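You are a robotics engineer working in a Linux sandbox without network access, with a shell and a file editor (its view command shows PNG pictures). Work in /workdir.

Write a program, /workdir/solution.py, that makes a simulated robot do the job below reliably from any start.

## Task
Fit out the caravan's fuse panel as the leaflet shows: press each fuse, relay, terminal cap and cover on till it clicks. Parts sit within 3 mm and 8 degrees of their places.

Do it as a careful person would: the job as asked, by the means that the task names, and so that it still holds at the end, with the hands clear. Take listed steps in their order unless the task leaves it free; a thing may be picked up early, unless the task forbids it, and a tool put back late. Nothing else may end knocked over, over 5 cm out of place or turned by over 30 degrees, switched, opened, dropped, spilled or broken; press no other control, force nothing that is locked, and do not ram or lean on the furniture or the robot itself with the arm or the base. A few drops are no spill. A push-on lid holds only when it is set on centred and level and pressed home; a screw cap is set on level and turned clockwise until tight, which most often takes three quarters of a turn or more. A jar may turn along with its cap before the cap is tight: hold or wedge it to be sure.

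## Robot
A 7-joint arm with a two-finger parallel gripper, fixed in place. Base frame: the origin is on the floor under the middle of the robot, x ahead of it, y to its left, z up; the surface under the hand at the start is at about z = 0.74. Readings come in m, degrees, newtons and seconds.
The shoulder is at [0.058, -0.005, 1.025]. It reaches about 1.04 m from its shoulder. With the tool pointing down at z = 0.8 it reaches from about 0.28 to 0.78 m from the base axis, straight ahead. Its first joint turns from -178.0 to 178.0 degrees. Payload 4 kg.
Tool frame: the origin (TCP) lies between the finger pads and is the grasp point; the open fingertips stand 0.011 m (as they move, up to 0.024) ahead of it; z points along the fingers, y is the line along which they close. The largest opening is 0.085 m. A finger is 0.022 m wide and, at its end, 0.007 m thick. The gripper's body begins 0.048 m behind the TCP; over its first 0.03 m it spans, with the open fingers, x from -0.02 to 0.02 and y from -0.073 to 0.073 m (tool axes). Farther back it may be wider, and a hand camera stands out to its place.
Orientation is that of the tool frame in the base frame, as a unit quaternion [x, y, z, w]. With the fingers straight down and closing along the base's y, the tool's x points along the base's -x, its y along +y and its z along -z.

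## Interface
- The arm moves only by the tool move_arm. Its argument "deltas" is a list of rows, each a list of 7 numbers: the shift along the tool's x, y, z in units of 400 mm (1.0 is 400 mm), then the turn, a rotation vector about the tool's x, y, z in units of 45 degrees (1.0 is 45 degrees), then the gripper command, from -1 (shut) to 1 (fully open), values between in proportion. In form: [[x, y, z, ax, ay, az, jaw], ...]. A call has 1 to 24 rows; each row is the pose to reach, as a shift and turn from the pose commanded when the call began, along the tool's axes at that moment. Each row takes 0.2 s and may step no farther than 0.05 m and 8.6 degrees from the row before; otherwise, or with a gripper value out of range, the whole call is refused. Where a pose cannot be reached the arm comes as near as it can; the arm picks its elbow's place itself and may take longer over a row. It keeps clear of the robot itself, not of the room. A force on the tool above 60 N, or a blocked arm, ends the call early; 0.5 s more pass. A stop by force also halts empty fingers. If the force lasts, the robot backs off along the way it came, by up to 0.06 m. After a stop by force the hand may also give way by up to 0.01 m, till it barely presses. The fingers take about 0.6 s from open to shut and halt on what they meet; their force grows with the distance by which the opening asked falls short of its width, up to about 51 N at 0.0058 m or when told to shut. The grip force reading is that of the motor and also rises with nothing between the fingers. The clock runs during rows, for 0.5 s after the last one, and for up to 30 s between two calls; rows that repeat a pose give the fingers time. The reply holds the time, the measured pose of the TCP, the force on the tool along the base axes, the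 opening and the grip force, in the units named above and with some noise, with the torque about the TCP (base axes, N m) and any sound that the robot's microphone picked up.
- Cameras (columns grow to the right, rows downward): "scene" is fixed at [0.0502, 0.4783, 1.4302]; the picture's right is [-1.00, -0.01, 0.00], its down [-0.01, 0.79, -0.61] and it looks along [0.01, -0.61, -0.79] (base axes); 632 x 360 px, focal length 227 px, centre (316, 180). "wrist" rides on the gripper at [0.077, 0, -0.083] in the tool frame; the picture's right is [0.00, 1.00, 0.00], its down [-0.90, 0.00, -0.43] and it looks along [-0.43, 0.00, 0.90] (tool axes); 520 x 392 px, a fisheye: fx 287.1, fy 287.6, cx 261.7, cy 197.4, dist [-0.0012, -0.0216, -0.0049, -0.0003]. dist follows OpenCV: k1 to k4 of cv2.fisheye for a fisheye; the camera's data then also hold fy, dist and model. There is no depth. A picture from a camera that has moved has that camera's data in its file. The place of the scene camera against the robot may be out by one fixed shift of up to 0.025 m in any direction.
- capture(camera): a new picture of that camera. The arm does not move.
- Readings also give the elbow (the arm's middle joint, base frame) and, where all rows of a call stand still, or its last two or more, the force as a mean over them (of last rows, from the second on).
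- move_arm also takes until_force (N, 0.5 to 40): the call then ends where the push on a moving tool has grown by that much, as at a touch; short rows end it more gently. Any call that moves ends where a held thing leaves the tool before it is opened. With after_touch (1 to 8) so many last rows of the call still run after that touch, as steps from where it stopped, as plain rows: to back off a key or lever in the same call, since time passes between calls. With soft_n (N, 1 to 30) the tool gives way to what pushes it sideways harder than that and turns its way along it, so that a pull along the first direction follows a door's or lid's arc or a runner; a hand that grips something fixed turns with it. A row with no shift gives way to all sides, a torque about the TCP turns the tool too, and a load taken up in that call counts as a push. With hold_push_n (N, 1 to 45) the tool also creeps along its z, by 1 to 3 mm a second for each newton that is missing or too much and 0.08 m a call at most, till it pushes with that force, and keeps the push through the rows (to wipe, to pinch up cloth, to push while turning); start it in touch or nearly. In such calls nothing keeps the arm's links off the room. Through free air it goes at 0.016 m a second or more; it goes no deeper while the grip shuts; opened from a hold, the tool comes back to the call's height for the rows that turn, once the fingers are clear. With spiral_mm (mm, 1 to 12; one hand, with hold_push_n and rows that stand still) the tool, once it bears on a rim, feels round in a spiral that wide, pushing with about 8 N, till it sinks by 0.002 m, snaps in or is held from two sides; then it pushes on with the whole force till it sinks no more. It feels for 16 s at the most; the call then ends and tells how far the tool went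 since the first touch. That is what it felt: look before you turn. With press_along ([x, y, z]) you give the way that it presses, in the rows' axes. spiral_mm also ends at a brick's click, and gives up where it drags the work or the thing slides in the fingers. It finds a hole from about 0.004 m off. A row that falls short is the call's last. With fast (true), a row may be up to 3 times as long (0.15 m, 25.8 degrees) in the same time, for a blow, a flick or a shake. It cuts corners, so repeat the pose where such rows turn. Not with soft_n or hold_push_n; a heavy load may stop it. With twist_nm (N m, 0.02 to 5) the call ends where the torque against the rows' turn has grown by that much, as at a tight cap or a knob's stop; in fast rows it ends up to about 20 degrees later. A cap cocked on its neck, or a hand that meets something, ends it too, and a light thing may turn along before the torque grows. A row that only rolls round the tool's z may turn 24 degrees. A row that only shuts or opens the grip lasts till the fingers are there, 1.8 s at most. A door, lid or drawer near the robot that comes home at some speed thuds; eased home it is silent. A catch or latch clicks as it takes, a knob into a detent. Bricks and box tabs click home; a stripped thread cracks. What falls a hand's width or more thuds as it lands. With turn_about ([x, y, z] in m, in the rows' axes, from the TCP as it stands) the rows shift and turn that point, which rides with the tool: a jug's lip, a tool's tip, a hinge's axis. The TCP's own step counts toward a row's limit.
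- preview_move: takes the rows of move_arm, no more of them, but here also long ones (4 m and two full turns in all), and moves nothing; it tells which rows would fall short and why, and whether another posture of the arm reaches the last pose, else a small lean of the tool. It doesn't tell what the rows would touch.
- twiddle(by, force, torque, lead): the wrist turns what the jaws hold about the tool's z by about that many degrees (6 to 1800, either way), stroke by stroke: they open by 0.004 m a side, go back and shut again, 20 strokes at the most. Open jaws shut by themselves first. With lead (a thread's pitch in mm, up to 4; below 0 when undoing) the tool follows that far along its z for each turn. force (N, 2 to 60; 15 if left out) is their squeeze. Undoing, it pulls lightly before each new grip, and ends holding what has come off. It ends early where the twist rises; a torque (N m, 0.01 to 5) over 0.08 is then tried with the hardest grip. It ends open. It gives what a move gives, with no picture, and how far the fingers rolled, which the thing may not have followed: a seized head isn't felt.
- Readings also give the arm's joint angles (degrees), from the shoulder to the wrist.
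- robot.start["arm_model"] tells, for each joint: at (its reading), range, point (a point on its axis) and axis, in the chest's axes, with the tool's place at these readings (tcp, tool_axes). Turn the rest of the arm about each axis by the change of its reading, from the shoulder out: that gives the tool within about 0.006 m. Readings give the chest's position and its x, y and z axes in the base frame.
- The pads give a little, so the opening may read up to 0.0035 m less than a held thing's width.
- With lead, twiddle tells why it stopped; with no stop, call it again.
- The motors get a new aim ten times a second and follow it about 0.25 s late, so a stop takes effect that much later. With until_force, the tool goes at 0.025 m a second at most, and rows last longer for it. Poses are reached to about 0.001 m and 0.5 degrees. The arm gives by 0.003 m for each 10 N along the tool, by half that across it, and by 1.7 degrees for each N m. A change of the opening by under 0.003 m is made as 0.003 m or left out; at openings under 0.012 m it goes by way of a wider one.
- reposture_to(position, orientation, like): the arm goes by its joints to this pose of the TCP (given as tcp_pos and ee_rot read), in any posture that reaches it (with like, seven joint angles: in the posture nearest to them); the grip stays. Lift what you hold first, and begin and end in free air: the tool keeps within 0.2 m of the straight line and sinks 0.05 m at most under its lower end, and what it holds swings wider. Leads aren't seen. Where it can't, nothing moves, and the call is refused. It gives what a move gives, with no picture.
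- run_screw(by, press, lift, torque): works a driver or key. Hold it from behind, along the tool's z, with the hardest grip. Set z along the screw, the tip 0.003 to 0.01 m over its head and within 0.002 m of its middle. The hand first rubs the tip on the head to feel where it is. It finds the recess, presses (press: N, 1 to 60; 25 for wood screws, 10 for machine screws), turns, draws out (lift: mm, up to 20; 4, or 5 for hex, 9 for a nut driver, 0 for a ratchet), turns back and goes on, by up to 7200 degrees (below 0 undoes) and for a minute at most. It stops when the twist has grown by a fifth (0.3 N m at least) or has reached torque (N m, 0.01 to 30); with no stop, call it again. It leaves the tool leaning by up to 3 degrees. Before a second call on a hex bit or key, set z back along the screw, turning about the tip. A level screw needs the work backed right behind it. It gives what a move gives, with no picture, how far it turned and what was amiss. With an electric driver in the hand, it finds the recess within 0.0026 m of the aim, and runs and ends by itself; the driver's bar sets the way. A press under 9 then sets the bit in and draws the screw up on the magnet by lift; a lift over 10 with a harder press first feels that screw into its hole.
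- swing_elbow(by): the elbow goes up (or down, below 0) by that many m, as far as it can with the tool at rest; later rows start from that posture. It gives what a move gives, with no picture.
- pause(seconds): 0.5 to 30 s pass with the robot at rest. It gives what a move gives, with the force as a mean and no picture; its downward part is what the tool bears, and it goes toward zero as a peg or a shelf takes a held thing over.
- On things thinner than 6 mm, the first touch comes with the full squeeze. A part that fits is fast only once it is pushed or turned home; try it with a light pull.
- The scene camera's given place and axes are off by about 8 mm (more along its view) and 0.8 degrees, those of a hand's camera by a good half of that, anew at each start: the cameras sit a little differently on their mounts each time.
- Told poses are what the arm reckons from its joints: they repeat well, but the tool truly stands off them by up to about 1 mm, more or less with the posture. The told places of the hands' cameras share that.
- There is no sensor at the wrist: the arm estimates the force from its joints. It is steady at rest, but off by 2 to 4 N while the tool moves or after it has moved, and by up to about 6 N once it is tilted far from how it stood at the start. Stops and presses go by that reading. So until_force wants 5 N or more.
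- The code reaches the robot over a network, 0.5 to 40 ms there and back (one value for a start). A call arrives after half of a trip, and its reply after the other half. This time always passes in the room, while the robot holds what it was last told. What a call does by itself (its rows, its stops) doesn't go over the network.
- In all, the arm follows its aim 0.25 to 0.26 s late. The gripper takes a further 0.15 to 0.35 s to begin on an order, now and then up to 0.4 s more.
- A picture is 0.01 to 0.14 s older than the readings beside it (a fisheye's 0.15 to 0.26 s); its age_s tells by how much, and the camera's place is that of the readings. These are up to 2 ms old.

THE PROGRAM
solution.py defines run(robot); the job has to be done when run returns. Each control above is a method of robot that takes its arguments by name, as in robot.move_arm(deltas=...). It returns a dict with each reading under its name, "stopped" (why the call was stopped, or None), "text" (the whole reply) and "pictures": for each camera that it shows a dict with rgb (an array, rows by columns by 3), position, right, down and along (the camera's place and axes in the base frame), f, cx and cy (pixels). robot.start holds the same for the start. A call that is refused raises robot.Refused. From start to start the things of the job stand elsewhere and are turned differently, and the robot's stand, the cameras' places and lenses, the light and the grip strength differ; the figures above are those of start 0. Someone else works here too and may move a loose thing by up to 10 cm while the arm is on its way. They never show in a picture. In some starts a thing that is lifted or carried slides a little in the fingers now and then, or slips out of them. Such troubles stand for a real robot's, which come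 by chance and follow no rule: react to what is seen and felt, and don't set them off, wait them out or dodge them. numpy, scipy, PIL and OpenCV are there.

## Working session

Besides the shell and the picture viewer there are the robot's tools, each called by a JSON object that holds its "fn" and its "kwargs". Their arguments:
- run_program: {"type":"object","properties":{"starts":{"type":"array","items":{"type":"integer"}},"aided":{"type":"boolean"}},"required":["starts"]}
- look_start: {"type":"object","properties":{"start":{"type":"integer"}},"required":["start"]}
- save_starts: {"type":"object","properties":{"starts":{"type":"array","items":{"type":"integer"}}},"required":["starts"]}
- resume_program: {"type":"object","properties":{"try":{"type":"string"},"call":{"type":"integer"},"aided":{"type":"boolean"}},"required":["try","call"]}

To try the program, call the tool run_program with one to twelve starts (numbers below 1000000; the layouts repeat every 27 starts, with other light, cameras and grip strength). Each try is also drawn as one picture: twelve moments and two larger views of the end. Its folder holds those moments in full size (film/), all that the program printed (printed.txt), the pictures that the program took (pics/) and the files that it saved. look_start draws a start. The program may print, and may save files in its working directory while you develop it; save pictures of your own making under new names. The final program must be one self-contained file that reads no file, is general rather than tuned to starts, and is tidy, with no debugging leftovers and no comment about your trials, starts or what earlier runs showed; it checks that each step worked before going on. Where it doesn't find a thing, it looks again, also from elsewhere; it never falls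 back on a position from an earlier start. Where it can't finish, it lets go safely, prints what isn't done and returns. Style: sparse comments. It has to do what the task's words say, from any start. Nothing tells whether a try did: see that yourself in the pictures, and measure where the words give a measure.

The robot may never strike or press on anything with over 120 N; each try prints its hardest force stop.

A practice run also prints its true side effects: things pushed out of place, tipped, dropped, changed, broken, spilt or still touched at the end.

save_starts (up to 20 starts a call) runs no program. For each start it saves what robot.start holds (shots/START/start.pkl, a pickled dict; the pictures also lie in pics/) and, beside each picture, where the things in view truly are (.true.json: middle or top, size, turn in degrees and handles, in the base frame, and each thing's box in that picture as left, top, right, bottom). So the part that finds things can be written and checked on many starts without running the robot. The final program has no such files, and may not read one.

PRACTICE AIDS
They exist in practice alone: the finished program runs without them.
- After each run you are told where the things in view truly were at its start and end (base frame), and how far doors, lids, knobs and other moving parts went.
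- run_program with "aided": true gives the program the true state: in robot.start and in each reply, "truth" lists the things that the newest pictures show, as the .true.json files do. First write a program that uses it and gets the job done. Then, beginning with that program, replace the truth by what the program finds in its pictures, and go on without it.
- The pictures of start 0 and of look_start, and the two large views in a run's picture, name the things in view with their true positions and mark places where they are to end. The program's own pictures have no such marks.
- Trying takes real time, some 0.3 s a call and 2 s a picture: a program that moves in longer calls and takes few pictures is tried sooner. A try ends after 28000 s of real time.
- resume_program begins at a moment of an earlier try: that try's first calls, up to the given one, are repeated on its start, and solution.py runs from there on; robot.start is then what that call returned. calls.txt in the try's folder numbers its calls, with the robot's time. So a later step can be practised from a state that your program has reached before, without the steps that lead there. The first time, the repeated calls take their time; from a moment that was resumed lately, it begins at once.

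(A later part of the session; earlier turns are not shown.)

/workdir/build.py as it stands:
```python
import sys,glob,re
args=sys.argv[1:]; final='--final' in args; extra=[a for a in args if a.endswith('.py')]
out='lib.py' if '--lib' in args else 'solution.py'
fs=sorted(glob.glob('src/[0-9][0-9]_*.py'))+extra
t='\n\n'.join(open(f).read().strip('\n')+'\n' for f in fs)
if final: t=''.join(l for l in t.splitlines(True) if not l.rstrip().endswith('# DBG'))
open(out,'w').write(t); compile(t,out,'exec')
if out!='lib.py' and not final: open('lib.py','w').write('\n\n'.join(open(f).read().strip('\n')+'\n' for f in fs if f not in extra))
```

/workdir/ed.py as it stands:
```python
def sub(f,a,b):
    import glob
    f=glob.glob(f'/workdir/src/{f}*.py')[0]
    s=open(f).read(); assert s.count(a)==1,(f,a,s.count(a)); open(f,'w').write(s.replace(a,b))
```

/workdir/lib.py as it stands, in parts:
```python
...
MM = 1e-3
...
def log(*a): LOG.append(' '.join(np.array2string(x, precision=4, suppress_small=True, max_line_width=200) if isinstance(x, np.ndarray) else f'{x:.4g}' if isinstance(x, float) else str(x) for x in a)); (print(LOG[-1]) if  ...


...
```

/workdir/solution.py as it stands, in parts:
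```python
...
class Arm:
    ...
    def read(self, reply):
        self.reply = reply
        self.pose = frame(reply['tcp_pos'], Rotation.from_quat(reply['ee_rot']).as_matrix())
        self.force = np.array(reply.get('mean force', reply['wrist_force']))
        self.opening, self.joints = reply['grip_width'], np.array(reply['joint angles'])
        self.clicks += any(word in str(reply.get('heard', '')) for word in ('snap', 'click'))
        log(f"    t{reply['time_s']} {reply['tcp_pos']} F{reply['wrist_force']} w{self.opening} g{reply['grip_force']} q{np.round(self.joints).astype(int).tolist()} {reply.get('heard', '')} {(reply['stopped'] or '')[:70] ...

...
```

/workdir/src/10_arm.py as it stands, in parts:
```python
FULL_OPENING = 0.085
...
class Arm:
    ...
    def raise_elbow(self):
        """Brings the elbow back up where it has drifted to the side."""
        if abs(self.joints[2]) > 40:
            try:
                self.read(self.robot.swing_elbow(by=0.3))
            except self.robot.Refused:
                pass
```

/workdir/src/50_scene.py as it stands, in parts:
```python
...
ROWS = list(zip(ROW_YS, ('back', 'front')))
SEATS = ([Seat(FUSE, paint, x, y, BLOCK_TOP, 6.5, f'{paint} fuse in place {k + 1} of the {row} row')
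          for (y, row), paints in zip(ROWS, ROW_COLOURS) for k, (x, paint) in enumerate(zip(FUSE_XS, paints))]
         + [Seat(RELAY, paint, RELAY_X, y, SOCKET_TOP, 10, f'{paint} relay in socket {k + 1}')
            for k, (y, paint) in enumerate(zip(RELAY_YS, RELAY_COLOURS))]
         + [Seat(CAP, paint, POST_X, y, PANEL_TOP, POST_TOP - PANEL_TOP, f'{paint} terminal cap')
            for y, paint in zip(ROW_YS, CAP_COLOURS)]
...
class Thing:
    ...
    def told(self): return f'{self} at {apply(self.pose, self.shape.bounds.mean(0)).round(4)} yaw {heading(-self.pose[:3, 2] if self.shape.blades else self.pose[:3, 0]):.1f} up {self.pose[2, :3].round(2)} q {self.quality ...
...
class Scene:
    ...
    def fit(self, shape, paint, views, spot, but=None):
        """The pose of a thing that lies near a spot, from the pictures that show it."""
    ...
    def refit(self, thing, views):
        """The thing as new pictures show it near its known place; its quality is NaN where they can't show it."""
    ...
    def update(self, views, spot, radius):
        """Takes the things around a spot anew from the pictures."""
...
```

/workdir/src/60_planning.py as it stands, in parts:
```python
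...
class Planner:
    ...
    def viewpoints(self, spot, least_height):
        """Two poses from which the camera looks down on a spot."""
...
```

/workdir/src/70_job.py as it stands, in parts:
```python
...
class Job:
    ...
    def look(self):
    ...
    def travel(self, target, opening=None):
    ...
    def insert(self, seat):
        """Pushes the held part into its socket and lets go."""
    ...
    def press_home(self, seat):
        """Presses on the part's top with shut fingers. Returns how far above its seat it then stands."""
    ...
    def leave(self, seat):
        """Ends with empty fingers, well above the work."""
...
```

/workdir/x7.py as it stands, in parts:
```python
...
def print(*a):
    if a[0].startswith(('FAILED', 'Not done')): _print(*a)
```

```bash
cd /workdir && cat > /tmp/p2.py <<'EOF'
import sys; sys.path.insert(0,'/workdir')
from ed import sub
sub('70', """    def inspect(self, spot, radius=0.06, height=0.16):
        spot = np.array([*spot[:2], self.scene.table])
        views = []
        for pose in self.planner.viewpoints(spot, height):
            self.travel(pose, FULL_OPENING)
            self.arm.raise_elbow()
            views.append(self.look())
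        self.scene.update(views, spot, radius)
""", """    def close_looks(self, spot, height):
        views = []
        for pose in self.planner.viewpoints(spot, height):
            self.travel(pose, FULL_OPENING)
            self.arm.raise_elbow()
            views.append(self.look())
        return views

    def inspect(self, spot, radius=0.06, height=0.16):
        spot = np.array([*spot[:2], self.scene.table])
        self.scene.update(self.close_looks(spot, height), spot, radius)
""")
sub('70', """    def press_home(self, seat):
        \"\"\"Presses on the part's top with shut fingers. Returns how far above its seat it then stands.\"\"\"
""", """    def feel_top(self, seat, press=False):
        \"\"\"Touches or presses a part's top with shut fingers. Returns how far above its seat it then stands.\"\"\"
""")
sub('70', "        if -1.5 * MM < height < seat.mouth + 0.5 * MM:", "        if press and -1.5 * MM < height < seat.mouth + 0.5 * MM:")
sub('70', "height = self.press_home(seat) if", "height = self.feel_top(seat, press=True) if")
sub('70', "                part.fitted, self.lost_at = True, None", "                part.fitted, self.lost_at = seat, None")
sub('50', "        self.fitted = False\n", "        self.fitted = None  # the seat that it has clicked into\n")
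sub('70', """    def back_off(self, by):""", """    def look_over(self):
        \"\"\"The seats whose parts can be neither seen nor felt there any more.\"\"\"
        empty = []
        try:
            views = self.close_looks(self.scene.panel[:3, 3], 0.24)
            for part in [thing for thing in self.scene.things if thing.fitted]:
                log('  over', self.scene.refit(part, views).told())  # DBG
                if not self.scene.refit(part, views).quality > 0.3 and self.feel_top(part.fitted) < -2 * MM:
                    self.scene.things.remove(part)
                    empty.append(part.fitted)
        except Trouble as trouble:
            print(f'looking over the panel: {trouble}')
        return empty

    def back_off(self, by):""")
sub('70', """        for k, seat in enumerate(SEATS):
            log('SEAT', seat.name, self.arm.reply['time_s'])  # DBG
            if not self.fit(seat):
                self.leave(seat)
                return SEATS[k:]
        self.leave(SEATS[-1])
        return []
""", """        left = list(SEATS)
        while left:
            seat = left[0]
            log('SEAT', seat.name, self.arm.reply['time_s'])  # DBG
            if not self.fit(seat):
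                break
            left.pop(0)
            if seat is SEATS[-len(ROWS) - 1]:  # the last one before the covers
                left = self.look_over() + left
        self.leave(seat)
        return left
""")
sub('70', "t.pose, t.fitted) for t in", "t.pose, bool(t.fitted)) for t in")
EOF
python3 /tmp/p2.py && python3 build.py --lib && python3 build.py && grep -n "fitted" src/*.py | cut -c1-170
```

```text
src/30_panel.py:116:    """The label edges that one picture shows once the panel's pose is fitted to it; None if too few fit."""
src/40_shapes.py:38:    """A kind of thing. A part's origin is where it meets its seat, z is up when fitted, and it is gripped along y."""
src/50_scene.py:28:        self.fitted = None  # the seat that it has clicked into
src/50_scene.py:261:        return [thing for thing in self.things if thing.paint != 'white' and not thing.fitted
src/50_scene.py:268:        """How many parts of a kind are still to be fitted."""
src/50_scene.py:269:        fitted = [thing for thing in self.things if thing.fitted]
src/50_scene.py:270:        return np.subtract(*(sum((each.shape, each.paint) == (shape, paint) for each in some) for some in (SEATS, fitted)))
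src/50_scene.py:293:            if np.linalg.norm((thing.middle - spot)[:2]) < radius and not thing.fitted and thing.shape is not LEAFLET:
src/50_scene.py:308:        self.things = [thing for thing in self.things if thing.fitted or thing.paint != new.paint
src/70_job.py:33:        self.shots = getattr(self, 'shots', 0) + 1; log('   picture', self.shots); pickle.dump((picture, self.arm.pose, self.arm.opening, self.mount, sel
src/70_job.py:372:                part.fitted, self.lost_at = seat, None
src/70_job.py:386:            for part in [thing for thing in self.scene.things if thing.fitted]:
src/70_job.py:388:                if not self.scene.refit(part, views).quality > 0.3 and self.feel_top(part.fitted) < -2 * MM:
src/70_job.py:390:                    empty.append(part.fitted)
src/70_job.py:435:        print(f'Not done: the panel is not fitted out, since {trouble}.')
```

```bash
cd /workdir && cp -r src src_031 && python3 build.py && python3 -c "import ast;ast.parse(open('solution.py').read())" && grep -c deliberate solution.py; cat lg2.py
```

```text
0
import sys,glob,re,itertools
# per-seat summary of troubles: lg2.py RUN [start]
a=sys.argv[1:]
for d in sorted(glob.glob(f'runs/{a[0]}_start'+(a[1] if len(a)>1 else '*'))):
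    L=open(d+'/log.txt').read().splitlines(); print(d[5:]); idx=[i for i,l in enumerate(L) if l.startswith('SEAT')]+[len(L)]
    for k,(i,j) in enumerate(zip(idx,idx[1:])):
        S=L[i:j]; name=L[i][5:].rsplit(' ',1)[0]; tr=[l.split(name)[1].strip() for l in S if 'TROUBLE' in l]
        fail=any('FAILED' in l for l in S); tr=[t for t in tr if 'deliberate' not in t]
        if fail or len(tr)>1:
            key=lambda t:' '.join(t.split()[-3:])
            print(f'   seat {k} line {i+1}',"FAIL" if fail else 'ok',[f'{n}x{t}' for t in dict.fromkeys(map(key,tr)) for n in [list(map(key,tr)).count(t)]])
```

{"fn": "run_program", "kwargs": {"starts": [90,91,92,93,94,95,96,97,98,99,100,101]}}

```text
start 90: the program ran to its end; ended at 928 s after 742 calls; force stops 0; side effects: none; picture: runs/031_start90/film.png
truly, at the start (base frame, m): red fuse middle [0.481, -0.109, 0.743], turned 5.0 degrees; orange fuse middle [0.385, 0.286, 0.743], turned -162.0 degrees; blue fuse middle [0.682, 0.208, 0.743], turned -107.0 degrees; red fuse middle [0.616, 0.348, 0.743], turned 31.0 degrees; yellow fuse middle [0.416, -0.248, 0.743], turned 153.0 degrees; blue fuse middle [0.443, 0.157, 0.743], turned -84.0 degrees; green fuse middle [0.684, 0.517, 0.743], turned -135.0 degrees; orange fuse middle [0.613, -0.35, 0.743], turned 38.0 degrees; yellow fuse middle [0.695, 0.154, 0.743], turned -54.0 degrees; red fuse middle [0.546, -0.02, 0.743], turned -76.0 degrees; black relay middle [0.421, 0.117, 0.748], turned 12.0 degrees; purple relay middle [0.664, -0.025, 0.748], turned -39.0 degrees; black relay middle [0.799, -0.312, 0.748], turned 46.0 degrees; red terminal cap middle [0.593, -0.309, 0.751], turned -177.0 degrees; black terminal cap middle [0.439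, 0.003, 0.751], turned 33.0 degrees; fuse cover middle [0.587, 0.462, 0.752], turned 85.0 degrees
truly, at the end (base frame, m): red fuse middle [0.52, 0.154, 0.779], turned -90.0 degrees; orange fuse middle [0.58, 0.232, 0.778], turned -90.0 degrees; blue fuse middle [0.58, 0.206, 0.778], turned -90.0 degrees; red fuse middle [0.58, 0.258, 0.779], turned -90.0 degrees; yellow fuse middle [0.52, 0.18, 0.778], turned -90.0 degrees; blue fuse middle [0.52, 0.258, 0.778], turned -90.0 degrees; green fuse middle [0.52, 0.232, 0.78], turned -90.0 degrees; orange fuse middle [0.52, 0.206, 0.778], turned -90.0 degrees; yellow fuse middle [0.58, 0.154, 0.778], turned -90.0 degrees; red fuse middle [0.58, 0.18, 0.779], turned -90.0 degrees; black relay middle [0.594, 0.098, 0.787], turned 90.0 degrees; purple relay middle [0.55, 0.098, 0.787], turned -90.0 degrees; black relay middle [0.506, 0.098, 0.787], turned -90.0 degrees; red terminal cap middle [0.58, 0.042, 0.779], turned -179.0 degrees; black terminal cap middle [0.52, 0.042, 0.779], turned 14.0 degrees; fuse cover middle [0.52, 0.206, 0.781], turned 90.0 degrees
red fuse in place 5 of the front row: the part slipped out of the fingers
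black relay in socket 1: the part slipped out of the fingers
Every part has clicked home.

start 91: the program ran to its end; ended at 1197 s after 905 calls; force stops 0; side effects: none; picture: runs/031_start91/film.png
truly, at the start (base frame, m): red fuse middle [0.671, -0.155, 0.743], turned 27.0 degrees; orange fuse middle [0.695, 0.022, 0.743], turned -48.0 degrees; blue fuse middle [0.471, 0.197, 0.743], turned 35.0 degrees; red fuse middle [0.349, 0.024, 0.743], turned 170.0 degrees; yellow fuse middle [0.592, -0.164, 0.743], turned 161.0 degrees; blue fuse middle [0.682, -0.209, 0.743], turned -152.0 degrees; green fuse middle [0.615, 0.369, 0.743], turned -120.0 degrees; orange fuse middle [0.72, -0.436, 0.743], turned -1.0 degrees; yellow fuse middle [0.641, 0.027, 0.743], turned 149.0 degrees; red fuse middle [0.654, -0.081, 0.743], turned 162.0 degrees; black relay middle [0.342, -0.114, 0.748], turned -27.0 degrees; purple relay middle [0.704, -0.396, 0.748], turned 11.0 degrees; black relay middle [0.509, -0.491, 0.748], turned -136.0 degrees; red terminal cap middle [0.601, -0.408, 0.751], turned 97.0 degrees; black terminal cap middle [0.676, -0.313, 0.751], turned 35.0 degrees; fuse cover middle [0.666, 0.323, 0.752], turned 177.0 degrees
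truly, at the end (base frame, m): red fuse middle [0.58, 0.03, 0.779], turned -90.0 degrees; orange fuse middle [0.58, 0.082, 0.779], turned -90.0 degrees; blue fuse middle [0.58, 0.056, 0.779], turned -90.0 degrees; red fuse middle [0.52, 0.004, 0.778], turned -90.0 degrees; yellow fuse middle [0.58, 0.004, 0.778], turned -90.0 degrees; blue fuse middle [0.52, 0.108, 0.778], turned -90.0 degrees; green fuse middle [0.52, 0.082, 0.778], turned -90.0 degrees; orange fuse middle [0.52, 0.056, 0.778], turned -90.0 degrees; yellow fuse middle [0.52, 0.03, 0.779], turned 90.0 degrees; red fuse middle [0.58, 0.108, 0.778], turned -90.0 degrees; black relay middle [0.594, -0.052, 0.787], turned -90.0 degrees; purple relay middle [0.55, -0.052, 0.787], turned -90.0 degrees; black relay middle [0.506, -0.052, 0.787], turned -90.0 degrees; red terminal cap middle [0.58, -0.108, 0.78], turned 105.0 degrees; black terminal cap middle [0.52, -0.108, 0.779], turned 33.0 degrees; fuse cover middle [0.58, 0.056, 0.781], turned 90.0 degrees
yellow fuse in place 5 of the back row: the part slipped out of the fingers
yellow fuse in place 4 of the front row: it does not lie where it was expected
yellow fuse in place 4 of the front row: it does not lie where it was expected
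yellow fuse in place 4 of the front row: it does not lie where it was expected
yellow fuse in place 4 of the front row: it does not lie where it was expected
yellow fuse in place 4 of the front row: it does not lie where it was expected
yellow fuse in place 4 of the front row: it does not lie where it was expected
yellow fuse in place 4 of the front row: it does not lie where it was expected
yellow fuse in place 4 of the front row: it does not lie where it was expected
yellow fuse in place 4 of the front row: it does not lie where it was expected
yellow fuse in place 4 of the front row: it does not lie where it was expected
Every part has clicked home.

start 92: the program ran to its end; ended at 983 s after 762 calls; force stops 0; side effects: none; picture: runs/031_start92/film.png
truly, at the start (base frame, m): red fuse middle [0.53, -0.203, 0.745], turned -150.0 degrees; orange fuse middle [0.632, 0.341, 0.743], turned -45.0 degrees; blue fuse middle [0.405, -0.053, 0.743], turned -15.0 degrees; red fuse middle [0.565, 0.353, 0.743], turned 167.0 degrees; yellow fuse middle [0.7, -0.257, 0.743], turned -70.0 degrees; blue fuse middle [0.693, -0.32, 0.743], turned 77.0 degrees; green fuse middle [0.609, 0.261, 0.743], turned 92.0 degrees; orange fuse middle [0.454, -0.286, 0.743], turned 82.0 degrees; yellow fuse middle [0.782, 0.269, 0.743], turned 51.0 degrees; red fuse middle [0.429, -0.377, 0.743], turned -111.0 degrees; black relay middle [0.438, -0.555, 0.748], turned -7.0 degrees; purple relay middle [0.533, -0.499, 0.748], turned 116.0 degrees; black relay middle [0.455, -0.235, 0.748], turned 179.0 degrees; red terminal cap middle [0.624, -0.468, 0.751], turned 156.0 degrees; black terminal cap middle [0.435, -0.175, 0.751], turned 147.0 degrees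; fuse cover middle [0.624, 0.168, 0.752], turned 136.0 degrees
truly, at the end (base frame, m): red fuse middle [0.58, 0.058, 0.778], turned -90.0 degrees; orange fuse middle [0.58, 0.032, 0.778], turned -90.0 degrees; blue fuse middle [0.58, 0.006, 0.779], turned -90.0 degrees; red fuse middle [0.58, -0.02, 0.778], turned -90.0 degrees; yellow fuse middle [0.58, -0.046, 0.779], turned -90.0 degrees; blue fuse middle [0.52, 0.058, 0.778], turned -90.0 degrees; green fuse middle [0.52, 0.032, 0.779], turned -90.0 degrees; orange fuse middle [0.52, 0.006, 0.779], turned -90.0 degrees; yellow fuse middle [0.52, -0.02, 0.779], turned -90.0 degrees; red fuse middle [0.52, -0.046, 0.779], turned -90.0 degrees; black relay middle [0.506, -0.102, 0.787], turned -90.0 degrees; purple relay middle [0.55, -0.102, 0.787], turned -90.0 degrees; black relay middle [0.594, -0.102, 0.787], turned -90.0 degrees; red terminal cap middle [0.58, -0.158, 0.779], turned 165.0 degrees; black terminal cap middle [0.52, -0.158, 0.779], turned 148.0 degrees; fuse cover middle [0.58, 0.006, 0.781], turned 90.0 degrees
blue fuse in place 1 of the front row: the fingers did not close on it squarely
Every part has clicked home.

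start 93: the program ran to its end; ended at 1009 s after 793 calls; force stops 0; side effects: none; picture: runs/031_start93/film.png
truly, at the start (base frame, m): red fuse middle [0.441, -0.019, 0.743], turned -77.0 degrees; orange fuse middle [0.319, 0.379, 0.743], turned 52.0 degrees; blue fuse middle [0.669, 0.419, 0.743], turned 78.0 degrees; red fuse middle [0.683, 0.119, 0.743], turned -68.0 degrees; yellow fuse middle [0.647, -0.111, 0.743], turned 102.0 degrees; blue fuse middle [0.396, -0.217, 0.743], turned 137.0 degrees; green fuse middle [0.437, 0.175, 0.743], turned 101.0 degrees; orange fuse middle [0.783, -0.235, 0.743], turned -146.0 degrees; red fuse middle [0.406, 0.041, 0.743], turned 9.0 degrees; black relay middle [0.663, 0.04, 0.748], turned -88.0 degrees; purple relay middle [0.615, -0.2, 0.753], turned -8.0 degrees; black relay middle [0.451, -0.26, 0.748], turned 174.0 degrees; red terminal cap middle [0.625, -0.318, 0.751], turned -67.0 degrees; black terminal cap middle [0.661, -0.417, 0.751], turned -139.0 degrees; fuse cover middle [0.67, 0.239, 0.752], turned 92.0 degrees; fuse cover middle [0.453, 0.516, 0.752], turned -110.0 degrees
truly, at the end (base frame, m): red fuse middle [0.58, 0.08, 0.778], turned -90.0 degrees; orange fuse middle [0.58, 0.132, 0.778], turned -90.0 degrees; blue fuse middle [0.58, 0.106, 0.779], turned -90.0 degrees; red fuse middle [0.58, 0.158, 0.778], turned -90.0 degrees; yellow fuse middle [0.58, 0.054, 0.779], turned 90.0 degrees; blue fuse middle [0.52, 0.158, 0.779], turned -90.0 degrees; green fuse middle [0.52, 0.132, 0.779], turned -90.0 degrees; orange fuse middle [0.52, 0.106, 0.779], turned -90.0 degrees; yellow fuse middle [0.52, 0.08, 0.778], turned -90.0 degrees; red fuse middle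 [0.52, 0.054, 0.778], turned -90.0 degrees; black relay middle [0.594, -0.002, 0.787], turned -90.0 degrees; purple relay middle [0.55, -0.002, 0.787], turned -90.0 degrees; black relay middle [0.506, -0.002, 0.787], turned -90.0 degrees; red terminal cap middle [0.58, -0.058, 0.779], turned -75.0 degrees; black terminal cap middle [0.52, -0.058, 0.779], turned -146.0 degrees; fuse cover middle [0.58, 0.106, 0.781], turned 90.0 degrees
yellow fuse in place 5 of the back row: the part slipped out of the fingers
yellow fuse in place 5 of the back row: the part slipped out of the fingers
yellow fuse in place 4 of the front row: the fingers did not close on it squarely
Every part has clicked home.

start 94: the program ran to its end; ended at 1033 s after 802 calls; force stops 0; side effects: none; picture: runs/031_start94/film.png
truly, at the start (base frame, m): red fuse middle [0.468, -0.201, 0.743], turned 141.0 degrees; orange fuse middle [0.626, 0.402, 0.743], turned 113.0 degrees; red fuse middle [0.706, 0.337, 0.743], turned 106.0 degrees; yellow fuse middle [0.412, -0.342, 0.743], turned -62.0 degrees; blue fuse middle [0.682, -0.324, 0.743], turned 37.0 degrees; green fuse middle [0.635, 0.273, 0.743], turned 152.0 degrees; orange fuse middle [0.75, -0.406, 0.743], turned 133.0 degrees; yellow fuse middle [0.589, 0.256, 0.743], turned 73.0 degrees; red fuse middle [0.673, -0.272, 0.743], turned -94.0 degrees; black relay middle [0.572, -0.286, 0.748], turned -25.0 degrees; purple relay middle [0.735, -0.261, 0.748], turned -131.0 degrees; black relay middle [0.599, -0.123, 0.748], turned -104.0 degrees; red terminal cap middle [0.352, -0.165, 0.751], turned 79.0 degrees; black terminal cap middle [0.344, -0.237, 0.751], turned 111.0 degrees; fuse cover middle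 [0.391, 0.359, 0.752], turned -75.0 degrees; fuse cover middle [0.824, 0.339, 0.752], turned 12.0 degrees
truly, at the end (base frame, m): red fuse middle [0.58, 0.08, 0.778], turned -90.0 degrees; orange fuse middle [0.58, 0.132, 0.779], turned -90.0 degrees; blue fuse middle [0.58, 0.106, 0.778], turned -90.0 degrees; red fuse middle [0.58, 0.158, 0.778], turned -90.0 degrees; yellow fuse middle [0.52, 0.08, 0.778], turned -90.0 degrees; blue fuse middle [0.52, 0.158, 0.779], turned -90.0 degrees; green fuse middle [0.52, 0.132, 0.779], turned -90.0 degrees; orange fuse middle [0.52, 0.106, 0.778], turned -90.0 degrees; yellow fuse middle [0.58, 0.054, 0.779], turned -90.0 degrees; red fuse middle [0.52, 0.054, 0.778], turned -90.0 degrees; black relay middle [0.506, -0.001, 0.787], turned -90.0 degrees; purple relay middle [0.55, -0.002, 0.788], turned -90.0 degrees; black relay middle [0.594, -0.001, 0.787], turned -90.0 degrees; red terminal cap middle [0.58, -0.058, 0.779], turned 80.0 degrees; black terminal cap middle [0.52, -0.058, 0.779], turned 129.0 degrees; fuse cover middle [0.58, 0.106, 0.781], turned -90.0 degrees
blue fuse in place 3 of the back row: the part slipped out of the fingers
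Every part has clicked home.

start 95: the program ran to its end; ended at 981 s after 786 calls; force stops 0; side effects: none; picture: runs/031_start95/film.png
truly, at the start (base frame, m): red fuse middle [0.449, 0.062, 0.743], turned -102.0 degrees; orange fuse middle [0.619, 0.204, 0.743], turned -118.0 degrees; blue fuse middle [0.692, -0.012, 0.743], turned -81.0 degrees; red fuse middle [0.373, 0.421, 0.743], turned -41.0 degrees; blue fuse middle [0.674, -0.244, 0.743], turned 81.0 degrees; green fuse middle [0.655, 0.155, 0.743], turned 101.0 degrees; orange fuse middle [0.457, -0.188, 0.743], turned 106.0 degrees; yellow fuse middle [0.471, 0.219, 0.743], turned 130.0 degrees; red fuse middle [0.406, -0.354, 0.743], turned -98.0 degrees; black relay middle [0.37, -0.006, 0.748], turned 42.0 degrees; purple relay middle [0.58, -0.398, 0.748], turned 99.0 degrees; black relay middle [0.706, -0.403, 0.748], turned 79.0 degrees; red terminal cap middle [0.785, -0.27, 0.751], turned -19.0 degrees; black terminal cap middle [0.698, -0.066, 0.751], turned -101.0 degrees; fuse cover middle [0.627, 0.467, 0.752], turned 86.0 degrees; fuse cover middle [0.724, 0.397, 0.752], turned 134.0 degrees
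truly, at the end (base frame, m): red fuse middle [0.58, 0.158, 0.778], turned -90.0 degrees; orange fuse middle [0.58, 0.132, 0.779], turned -90.0 degrees; blue fuse middle [0.58, 0.106, 0.778], turned -90.0 degrees; red fuse middle [0.58, 0.08, 0.779], turned -90.0 degrees; yellow fuse middle [0.52, 0.08, 0.779], turned -90.0 degrees; blue fuse middle [0.52, 0.158, 0.778], turned -90.0 degrees; green fuse middle [0.52, 0.132, 0.778], turned -90.0 degrees; orange fuse middle [0.52, 0.106, 0.779], turned -90.0 degrees; yellow fuse middle [0.58, 0.054, 0.778], turned -90.0 degrees; red fuse middle [0.52, 0.054, 0.778], turned -90.0 degrees; black relay middle [0.594, -0.001, 0.787], turned -90.0 degrees; purple relay middle [0.55, -0.002, 0.787], turned -90.0 degrees; black relay middle [0.506, -0.002, 0.787], turned -90.0 degrees; red terminal cap middle [0.58, -0.058, 0.779], turned 43.0 degrees; black terminal cap middle [0.52, -0.058, 0.779], turned -136.0 degrees; fuse cover middle [0.52, 0.106, 0.781], turned 90.0 degrees
Every part has clicked home.

start 96: the program ran to its end; ended at 1338 s after 1026 calls; force stops 0; side effects: none; picture: runs/031_start96/film.png
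truly, at the start (base frame, m): orange fuse middle [0.727, 0.157, 0.743], turned -173.0 degrees; blue fuse middle [0.474, 0.095, 0.743], turned -173.0 degrees; yellow fuse middle [0.583, -0.405, 0.743], turned 25.0 degrees; blue fuse middle [0.799, -0.195, 0.743], turned -79.0 degrees; green fuse middle [0.524, 0.37, 0.743], turned 43.0 degrees; orange fuse middle [0.772, -0.259, 0.743], turned -122.0 degrees; yellow fuse middle [0.476, 0.282, 0.743], turned -29.0 degrees; red fuse middle [0.472, 0.17, 0.743], turned 68.0 degrees; black relay middle [0.498, -0.219, 0.748], turned 7.0 degrees; purple relay middle [0.703, -0.058, 0.748], turned -154.0 degrees; black relay middle [0.652, -0.381, 0.748], turned 41.0 degrees; red terminal cap middle [0.623, -0.082, 0.751], turned -180.0 degrees; black terminal cap middle [0.723, -0.137, 0.751], turned 15.0 degrees; fuse cover middle [0.674, 0.359, 0.752], turned 69.0 degrees; fuse cover middle [0.82, 0.4, 0.752], turned 147.0 degrees; fuse holder middle [0.575, -0.185, 0.746], turned -90.0 degrees
truly, at the end (base frame, m): red fuse middle [0.57, 0.104, 0.779], turned 90.0 degrees; yellow fuse middle [0.57, 0.13, 0.779], turned -90.0 degrees; blue fuse middle [0.57, 0.208, 0.779], turned 90.0 degrees; green fuse middle [0.57, 0.182, 0.779], turned -90.0 degrees; orange fuse middle [0.57, 0.156, 0.779], turned -90.0 degrees; black relay middle [0.644, 0.048, 0.787], turned -90.0 degrees; purple relay middle [0.6, 0.048, 0.787], turned -90.0 degrees; black relay middle [0.556, 0.048, 0.787], turned -90.0 degrees; red terminal cap middle [0.63, -0.008, 0.779], turned 166.0 degrees; black terminal cap middle [0.57, -0.008, 0.779], turned -13.0 degrees; fuse cover middle [0.63, 0.156, 0.781], turned 90.0 degrees; fuse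 cover middle [0.874, 0.473, 0.752], turned 147.0 degrees; fuse holder middle [0.575, 0.385, 0.746], turned -90.0 degrees; fuse panel leaflet middle [0.881, 0.074, 0.873], turned -92.0 degrees
orange fuse in place 2 of the back row: the part slipped out of the fingers
blue fuse in place 1 of the front row: the fingers did not close on it squarely
blue fuse in place 1 of the front row: the part slipped out of the fingers
green fuse in place 2 of the front row: the part slipped out of the fingers
green fuse in place 2 of the front row: it does not lie where it was expected
green fuse in place 2 of the front row: it does not sit in the fingers as planned
green fuse in place 2 of the front row: it did not click
red fuse in place 5 of the front row: the part slipped out of the fingers
black relay in socket 3: the part slipped out of the fingers
cover of the front row: the part slipped out of the fingers
cover of the front row: the fingers have no room beside it
cover of the front row: the fingers have no room beside it
cover of the front row: the fingers have no room beside it
cover of the front row: the fingers have no room beside it
cover of the front row: the fingers have no room beside it
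Not done: cover of the front row

start 97: the program ran to its end; ended at 970 s after 754 calls; force stops 0; side effects: none; picture: runs/031_start97/film.png
truly, at the start (base frame, m): red fuse middle [0.403, -0.316, 0.743], turned -98.0 degrees; orange fuse middle [0.437, -0.271, 0.743], turned -60.0 degrees; blue fuse middle [0.432, -0.146, 0.743], turned 84.0 degrees; blue fuse middle [0.302, -0.445, 0.743], turned 82.0 degrees; green fuse middle [0.623, -0.099, 0.743], turned -63.0 degrees; orange fuse middle [0.273, -0.49, 0.743], turned -44.0 degrees; yellow fuse middle [0.55, -0.27, 0.745], turned 145.0 degrees; black relay middle [0.184, -0.497, 0.748], turned -152.0 degrees; purple relay middle [0.425, -0.581, 0.748], turned -4.0 degrees; red terminal cap middle [0.249, -0.413, 0.751], turned 11.0 degrees; fuse cover middle [0.588, -0.405, 0.752], turned 60.0 degrees; fuse cover middle [0.798, -0.197, 0.752], turned -149.0 degrees; fuse holder middle [0.643, -0.17, 0.746], turned -135.0 degrees
truly, at the end (base frame, m): red fuse middle [0.502, -0.389, 0.779], turned -135.0 degrees; orange fuse middle [0.539, -0.352, 0.779], turned -135.0 degrees; blue fuse middle [0.515, -0.291, 0.779], turned -135.0 degrees; red fuse middle [0.557, -0.334, 0.779], turned -135.0 degrees; yellow fuse middle [0.459, -0.346, 0.778], turned -135.0 degrees; blue fuse middle [0.521, -0.371, 0.779], turned -135.0 degrees; green fuse middle [0.496, -0.309, 0.779], turned -135.0 degrees; orange fuse middle [0.478, -0.328, 0.778], turned -135.0 degrees; yellow fuse middle [0.484, -0.407, 0.778], turned -135.0 degrees; red fuse middle [0.441, -0.365, 0.778], turned -135.0 degrees; black relay middle [0.454, -0.456, 0.787], turned -135.0 degrees; purple relay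 middle [0.423, -0.425, 0.787], turned -135.0 degrees; black relay middle [0.391, -0.394, 0.787], turned -135.0 degrees; red terminal cap middle [0.404, -0.486, 0.779], turned 2.0 degrees; black terminal cap middle [0.362, -0.444, 0.779], turned -22.0 degrees; fuse cover middle [0.52, -0.371, 0.781], turned 45.0 degrees
Every part has clicked home.

start 98: the program ran to its end; ended at 898 s after 711 calls; force stops 0; side effects: none; picture: runs/031_start98/film.png
truly, at the start (base frame, m): red fuse middle [0.693, 0.204, 0.743], turned -49.0 degrees; orange fuse middle [0.699, 0.367, 0.743], turned 60.0 degrees; blue fuse middle [0.407, 0.664, 0.743], turned 2.0 degrees; red fuse middle [0.425, 0.416, 0.743], turned -71.0 degrees; yellow fuse middle [0.316, -0.088, 0.743], turned -113.0 degrees; blue fuse middle [0.429, -0.04, 0.743], turned -53.0 degrees; green fuse middle [0.357, 0.307, 0.743], turned 75.0 degrees; orange fuse middle [0.404, 0.259, 0.743], turned 115.0 degrees; yellow fuse middle [0.542, 0.665, 0.743], turned -160.0 degrees; red fuse middle [0.63, 0.06, 0.743], turned -86.0 degrees; black relay middle [0.587, -0.158, 0.748], turned -77.0 degrees; purple relay middle [0.713, -0.111, 0.748], turned 150.0 degrees; black relay middle [0.662, -0.254, 0.748], turned 158.0 degrees; red terminal cap middle [0.472, 0.071, 0.751], turned 88.0 degrees; black terminal cap middle [0.672, 0.152, 0.751], turned -34.0 degrees; fuse cover middle [0.595, 0.546, 0.752], turned -81.0 degrees
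truly, at the end (base frame, m): red fuse middle [0.58, 0.28, 0.778], turned -90.0 degrees; orange fuse middle [0.58, 0.332, 0.778], turned -90.0 degrees; blue fuse middle [0.52, 0.358, 0.779], turned -90.0 degrees; red fuse middle [0.58, 0.358, 0.778], turned -90.0 degrees; yellow fuse middle [0.52, 0.28, 0.778], turned -90.0 degrees; blue fuse middle [0.58, 0.306, 0.778], turned -90.0 degrees; green fuse middle [0.52, 0.332, 0.779], turned -90.0 degrees; orange fuse middle [0.52, 0.306, 0.779], turned -90.0 degrees; yellow fuse middle [0.58, 0.254, 0.779], turned -90.0 degrees; red fuse middle [0.52, 0.254, 0.778], turned -90.0 degrees; black relay middle [0.594, 0.198, 0.787], turned -90.0 degrees; purple relay middle [0.55, 0.198, 0.787], turned -90.0 degrees; black relay middle [0.506, 0.198, 0.787], turned -90.0 degrees; red terminal cap middle [0.58, 0.142, 0.779], turned 42.0 degrees; black terminal cap middle [0.52, 0.142, 0.779], turned -75.0 degrees; fuse cover middle [0.52, 0.306, 0.781], turned -90.0 degrees
Every part has clicked home.

start 99: the program ran to its end; ended at 1055 s after 837 calls; force stops 0; side effects: none; picture: runs/031_start99/film.png
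truly, at the start (base frame, m): red fuse middle [0.453, -0.292, 0.743], turned -69.0 degrees; orange fuse middle [0.627, 0.367, 0.743], turned 78.0 degrees; blue fuse middle [0.392, 0.146, 0.743], turned 25.0 degrees; red fuse middle [0.678, 0.157, 0.743], turned 59.0 degrees; yellow fuse middle [0.453, -0.356, 0.743], turned 71.0 degrees; blue fuse middle [0.681, -0.348, 0.743], turned -91.0 degrees; green fuse middle [0.817, 0.128, 0.743], turned 39.0 degrees; yellow fuse middle [0.441, 0.263, 0.743], turned -154.0 degrees; red fuse middle [0.383, -0.461, 0.743], turned 76.0 degrees; black relay middle [0.694, -0.032, 0.748], turned 136.0 degrees; purple relay middle [0.358, -0.318, 0.748], turned 45.0 degrees; black relay middle [0.674, -0.196, 0.748], turned -14.0 degrees; red terminal cap middle [0.684, -0.107, 0.751], turned 170.0 degrees; black terminal cap middle [0.388, -0.382, 0.751], turned -74.0 degrees; fuse cover middle [0.61, 0.242, 0.752], turned -83.0 degrees; fuse cover middle [0.373, 0.352, 0.752], turned 81.0 degrees
truly, at the end (base frame, m): red fuse middle [0.58, -0.02, 0.778], turned -90.0 degrees; orange fuse middle [0.58, 0.032, 0.778], turned 90.0 degrees; blue fuse middle [0.58, 0.006, 0.778], turned -90.0 degrees; red fuse middle [0.58, 0.058, 0.778], turned -90.0 degrees; yellow fuse middle [0.58, -0.046, 0.779], turned -90.0 degrees; blue fuse middle [0.521, 0.058, 0.779], turned 90.0 degrees; green fuse middle [0.52, 0.032, 0.78], turned -90.0 degrees; orange fuse middle [0.52, 0.006, 0.779], turned -90.0 degrees; yellow fuse middle [0.52, -0.02, 0.779], turned -90.0 degrees; red fuse middle [0.52, -0.046, 0.778], turned -90.0 degrees; black relay middle [0.506, -0.102, 0.787], turned -90.0 degrees; purple relay middle [0.55,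 -0.102, 0.787], turned -90.0 degrees; black relay middle [0.594, -0.102, 0.787], turned -90.0 degrees; red terminal cap middle [0.58, -0.158, 0.779], turned 147.0 degrees; black terminal cap middle [0.52, -0.158, 0.779], turned -45.0 degrees; fuse cover middle [0.58, 0.006, 0.781], turned -90.0 degrees
orange fuse in place 2 of the back row: the part slipped out of the fingers
blue fuse in place 3 of the back row: the fingers did not close on it squarely
yellow fuse in place 5 of the back row: the part slipped out of the fingers
blue fuse in place 1 of the front row: the part slipped out of the fingers
green fuse in place 2 of the front row: the fingers did not close on it squarely
black relay in socket 3: the part slipped out of the fingers
black relay in socket 3: the part slipped out of the fingers
black relay in socket 3: it does not lie where it was expected
cover of the front row: the part slipped out of the fingers
Every part has clicked home.

start 100: the program ran to its end; ended at 1215 s after 934 calls; force stops 0; side effects: none; picture: runs/031_start100/film.png
truly, at the start (base frame, m): red fuse middle [0.438, -0.282, 0.743], turned 124.0 degrees; orange fuse middle [0.329, 0.006, 0.743], turned -162.0 degrees; blue fuse middle [0.6, 0.198, 0.743], turned 22.0 degrees; red fuse middle [0.436, 0.038, 0.743], turned -2.0 degrees; yellow fuse middle [0.473, -0.353, 0.743], turned -138.0 degrees; green fuse middle [0.598, 0.269, 0.743], turned -94.0 degrees; orange fuse middle [0.702, -0.426, 0.743], turned -8.0 degrees; red fuse middle [0.672, -0.305, 0.743], turned 70.0 degrees; black relay middle [0.696, -0.19, 0.748], turned -174.0 degrees; purple relay middle [0.41, -0.157, 0.748], turned 114.0 degrees; black relay middle [0.697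, -0.241, 0.748], turned -167.0 degrees; red terminal cap middle [0.738, -0.405, 0.751], turned -24.0 degrees; black terminal cap middle [0.394, -0.268, 0.751], turned -80.0 degrees; fuse cover middle [0.528, 0.401, 0.752], turned -176.0 degrees; fuse cover middle [0.816, 0.315, 0.752], turned -63.0 degrees; fuse holder middle [0.525, 0.235, 0.746], turned -90.0 degrees
truly, at the end (base frame, m): red fuse middle [0.58, -0.02, 0.779], turned -90.0 degrees; orange fuse middle [0.58, 0.032, 0.778], turned -90.0 degrees; blue fuse middle [0.52, 0.058, 0.779], turned -90.0 degrees; red fuse middle [0.58, 0.058, 0.779], turned -90.0 degrees; yellow fuse middle [0.52, -0.02, 0.779], turned -90.0 degrees; blue fuse middle [0.58, 0.006, 0.778], turned -90.0 degrees; green fuse middle [0.52, 0.032, 0.779], turned -90.0 degrees; orange fuse middle [0.52, 0.006, 0.779], turned -90.0 degrees; yellow fuse middle [0.58, -0.046, 0.778], turned -90.0 degrees; red fuse middle [0.52, -0.046, 0.779], turned -90.0 degrees; black relay middle [0.594, -0.102, 0.787], turned -90.0 degrees; purple relay middle [0.55, -0.101, 0.787], turned -90.0 degrees; black relay middle [0.506, -0.102, 0.787], turned -90.0 degrees; red terminal cap middle [0.58, -0.158, 0.779], turned -77.0 degrees; black terminal cap middle [0.52, -0.158, 0.779], turned -69.0 degrees; fuse cover middle [0.52, 0.006, 0.781], turned 90.0 degrees
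red fuse in place 1 of the back row: the fingers did not close on it squarely
cover of the back row: the fingers did not close on it squarely
cover of the back row: a finger came down on something
cover of the back row: the fingers did not close on it squarely
cover of the back row: the fingers did not close on it squarely
cover of the back row: a finger came down on something
cover of the back row: a finger came down on something
cover of the back row: a finger came down on something
cover of the back row: the fingers did not close on it squarely
cover of the back row: the fingers did not close on it squarely
cover of the back row: the fingers did not close on it squarely
cover of the back row: the fingers did not close on it squarely
cover of the back row: the fingers did not close on it squarely
cover of the back row: the fingers did not close on it squarely
cover of the back row: the fingers did not close on it squarely
Every part has clicked home.

start 101: the program ran to its end; ended at 944 s after 747 calls; force stops 0; side effects: none; picture: runs/031_start101/film.png
truly, at the start (base frame, m): red fuse middle [0.485, -0.414, 0.743], turned 34.0 degrees; orange fuse middle [0.615, 0.147, 0.743], turned 35.0 degrees; blue fuse middle [0.434, -0.004, 0.743], turned 79.0 degrees; red fuse middle [0.424, 0.245, 0.743], turned 150.0 degrees; yellow fuse middle [0.683, -0.159, 0.743], turned 170.0 degrees; blue fuse middle [0.682, -0.237, 0.743], turned -9.0 degrees; green fuse middle [0.647, 0.042, 0.743], turned 40.0 degrees; orange fuse middle [0.419, -0.291, 0.743], turned -160.0 degrees; yellow fuse middle [0.651, -0.072, 0.743], turned 138.0 degrees; red fuse middle [0.679, -0.025, 0.743], turned -159.0 degrees; black relay middle [0.671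, -0.548, 0.748], turned 59.0 degrees; purple relay middle [0.424, -0.358, 0.748], turned -107.0 degrees; black relay middle [0.593, -0.233, 0.748], turned 91.0 degrees; red terminal cap middle [0.44, -0.554, 0.751], turned 174.0 degrees; black terminal cap middle [0.686, -0.374, 0.751], turned -66.0 degrees; fuse cover middle [0.677, 0.205, 0.752], turned 91.0 degrees
truly, at the end (base frame, m): red fuse middle [0.52, -0.046, 0.778], turned -90.0 degrees; orange fuse middle [0.58, 0.032, 0.778], turned -90.0 degrees; blue fuse middle [0.58, 0.006, 0.779], turned -90.0 degrees; red fuse middle [0.58, -0.02, 0.778], turned -90.0 degrees; yellow fuse middle [0.52, -0.02, 0.778], turned -90.0 degrees; blue fuse middle [0.52, 0.058, 0.778], turned -90.0 degrees; green fuse middle [0.52, 0.032, 0.779], turned -90.0 degrees; orange fuse middle [0.52, 0.006, 0.779], turned -90.0 degrees; yellow fuse middle [0.58, -0.046, 0.779], turned -90.0 degrees; red fuse middle [0.58, 0.058, 0.779], turned -90.0 degrees; black relay middle [0.506, -0.102, 0.787], turned -90.0 degrees; purple relay middle [0.55, -0.102, 0.787], turned -90.0 degrees; black relay middle [0.594, -0.102, 0.787], turned -90.0 degrees; red terminal cap middle [0.58, -0.158, 0.779], turned -163.0 degrees; black terminal cap middle [0.52, -0.158, 0.779], turned -72.0 degrees; fuse cover middle [0.58, 0.006, 0.781], turned 90.0 degrees
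Every part has clicked home.
```

```bash
cd /workdir; python3 lg2.py 031; cat seg.py; python3 seg.py 031 100 15 | cut -c1-170 | head -90
```

```text
031_start100
   seat 15 line 1391 ok ['10xon it squarely', '4xdown on something']
031_start101
031_start90
031_start91
   seat 8 line 863 ok ['10xit was expected']
031_start92
031_start93
   seat 4 line 702 ok ['2xof the fingers']
031_start94
031_start95
031_start96
   seat 5 line 755 ok ['1xon it squarely', '1xof the fingers']
   seat 6 line 877 ok ['1xof the fingers', '1xit was expected', '1xfingers as planned', '1xdid not click']
   seat 16 line 2096 ok ['1xof the fingers', '5xroom beside it']
031_start97
031_start98
031_start99
   seat 12 line 1237 ok ['2xof the fingers', '1xit was expected']
import sys,re
# seg.py RUN START SEAT [maxlines] [-all]: compact log of one seat from its first DROP/slip on
r,s,k=sys.argv[1:4]; n=int(sys.argv[4]) if len(sys.argv)>4 else 14
L=open(f'runs/{r}_start{s}/log.txt').read().splitlines(); idx=[i for i,l in enumerate(L) if l.startswith('SEAT')]+[len(L)]
S=L[idx[int(k)]:idx[int(k)+1]]; name=S[0][5:].rsplit(' ',1)[0]; w=name.split()[0] if 'cover' not in name else 'clear'
first=0 if '-all' in sys.argv else next((i for i,l in enumerate(S) if 'DROP' in l or 'TROUBLE' in l),0); out=[]
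for l in S[first:]:
    l=re.sub(r'\s+',' ',l.replace(name,'')).strip().replace('clear fuse ','clear ').replace('[ ','[').replace(' ]',']')
    if l.startswith('picture') and out: out[-1]+=' p'+l.split()[1]
    elif re.match(f'DROP|TRUTH|TROUBLE|FAILED|END|grasp |refit|seen {w}|rejected {w}|touched|top felt|height at|set down',l): out.append(l[:120])
out=[re.sub(r'(p\d+)( p\d+){2,} (p\d+)',r'\1..\3',l) for l in out]
print('\n'.join(out[:n]+(['...']+[l for l in out[n:] if l.startswith('TRUTH')][-2:] if len(out)>n else [])))
TROUBLE the fingers did not close on it squarely p99 p100
seen clear cover at [0.8175 0.3166 0.7555] yaw 116.8 up [0. 1. 0.] q 0.93 n 30063 p101
refit clear cover at [0.8184 0.3141 0.7555] yaw 116.9 up [0. 1. 0.] q 0.87 n 10424 moved [0.9295 -2.5556 0.]
grasp fuse cover to stage cost 9.7 axis 2 lean 32 roll 89 [0.8075 0.3198 0.7751] 0.035 False
height at grasp 20.26
TROUBLE a finger came down on something p102 p103
seen clear cover at [0.8176 0.3151 0.7555] yaw 117.9 up [0. 1. 0.] q 0.92 n 30013 p104
refit clear cover at [0.819 0.3146 0.7555] yaw 117.1 up [0. 1. 0.] q 0.82 n 9475 moved [1.3731 -0.4796 0.]
grasp fuse cover to stage cost 10.8 axis 2 lean 32 roll 89 [0.8009 0.3313 0.7751] 0.035 False
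height at grasp 0.4617
TROUBLE the fingers did not close on it squarely p105 p106
seen clear cover at [0.8182 0.316 0.7525] yaw 117.0 up [0. 0. 1.] q 0.97 n 34390 p107
refit clear cover at [0.8183 0.3165 0.7525] yaw 117.1 up [0. 0. 1.] q 0.98 n 11207 moved [0.1602 0.4693 0.]
grasp fuse cover to stage cost 4.7 axis 1 lean 20 roll 94 [0.8122 0.313 0.7705] 0.041 True
...
```

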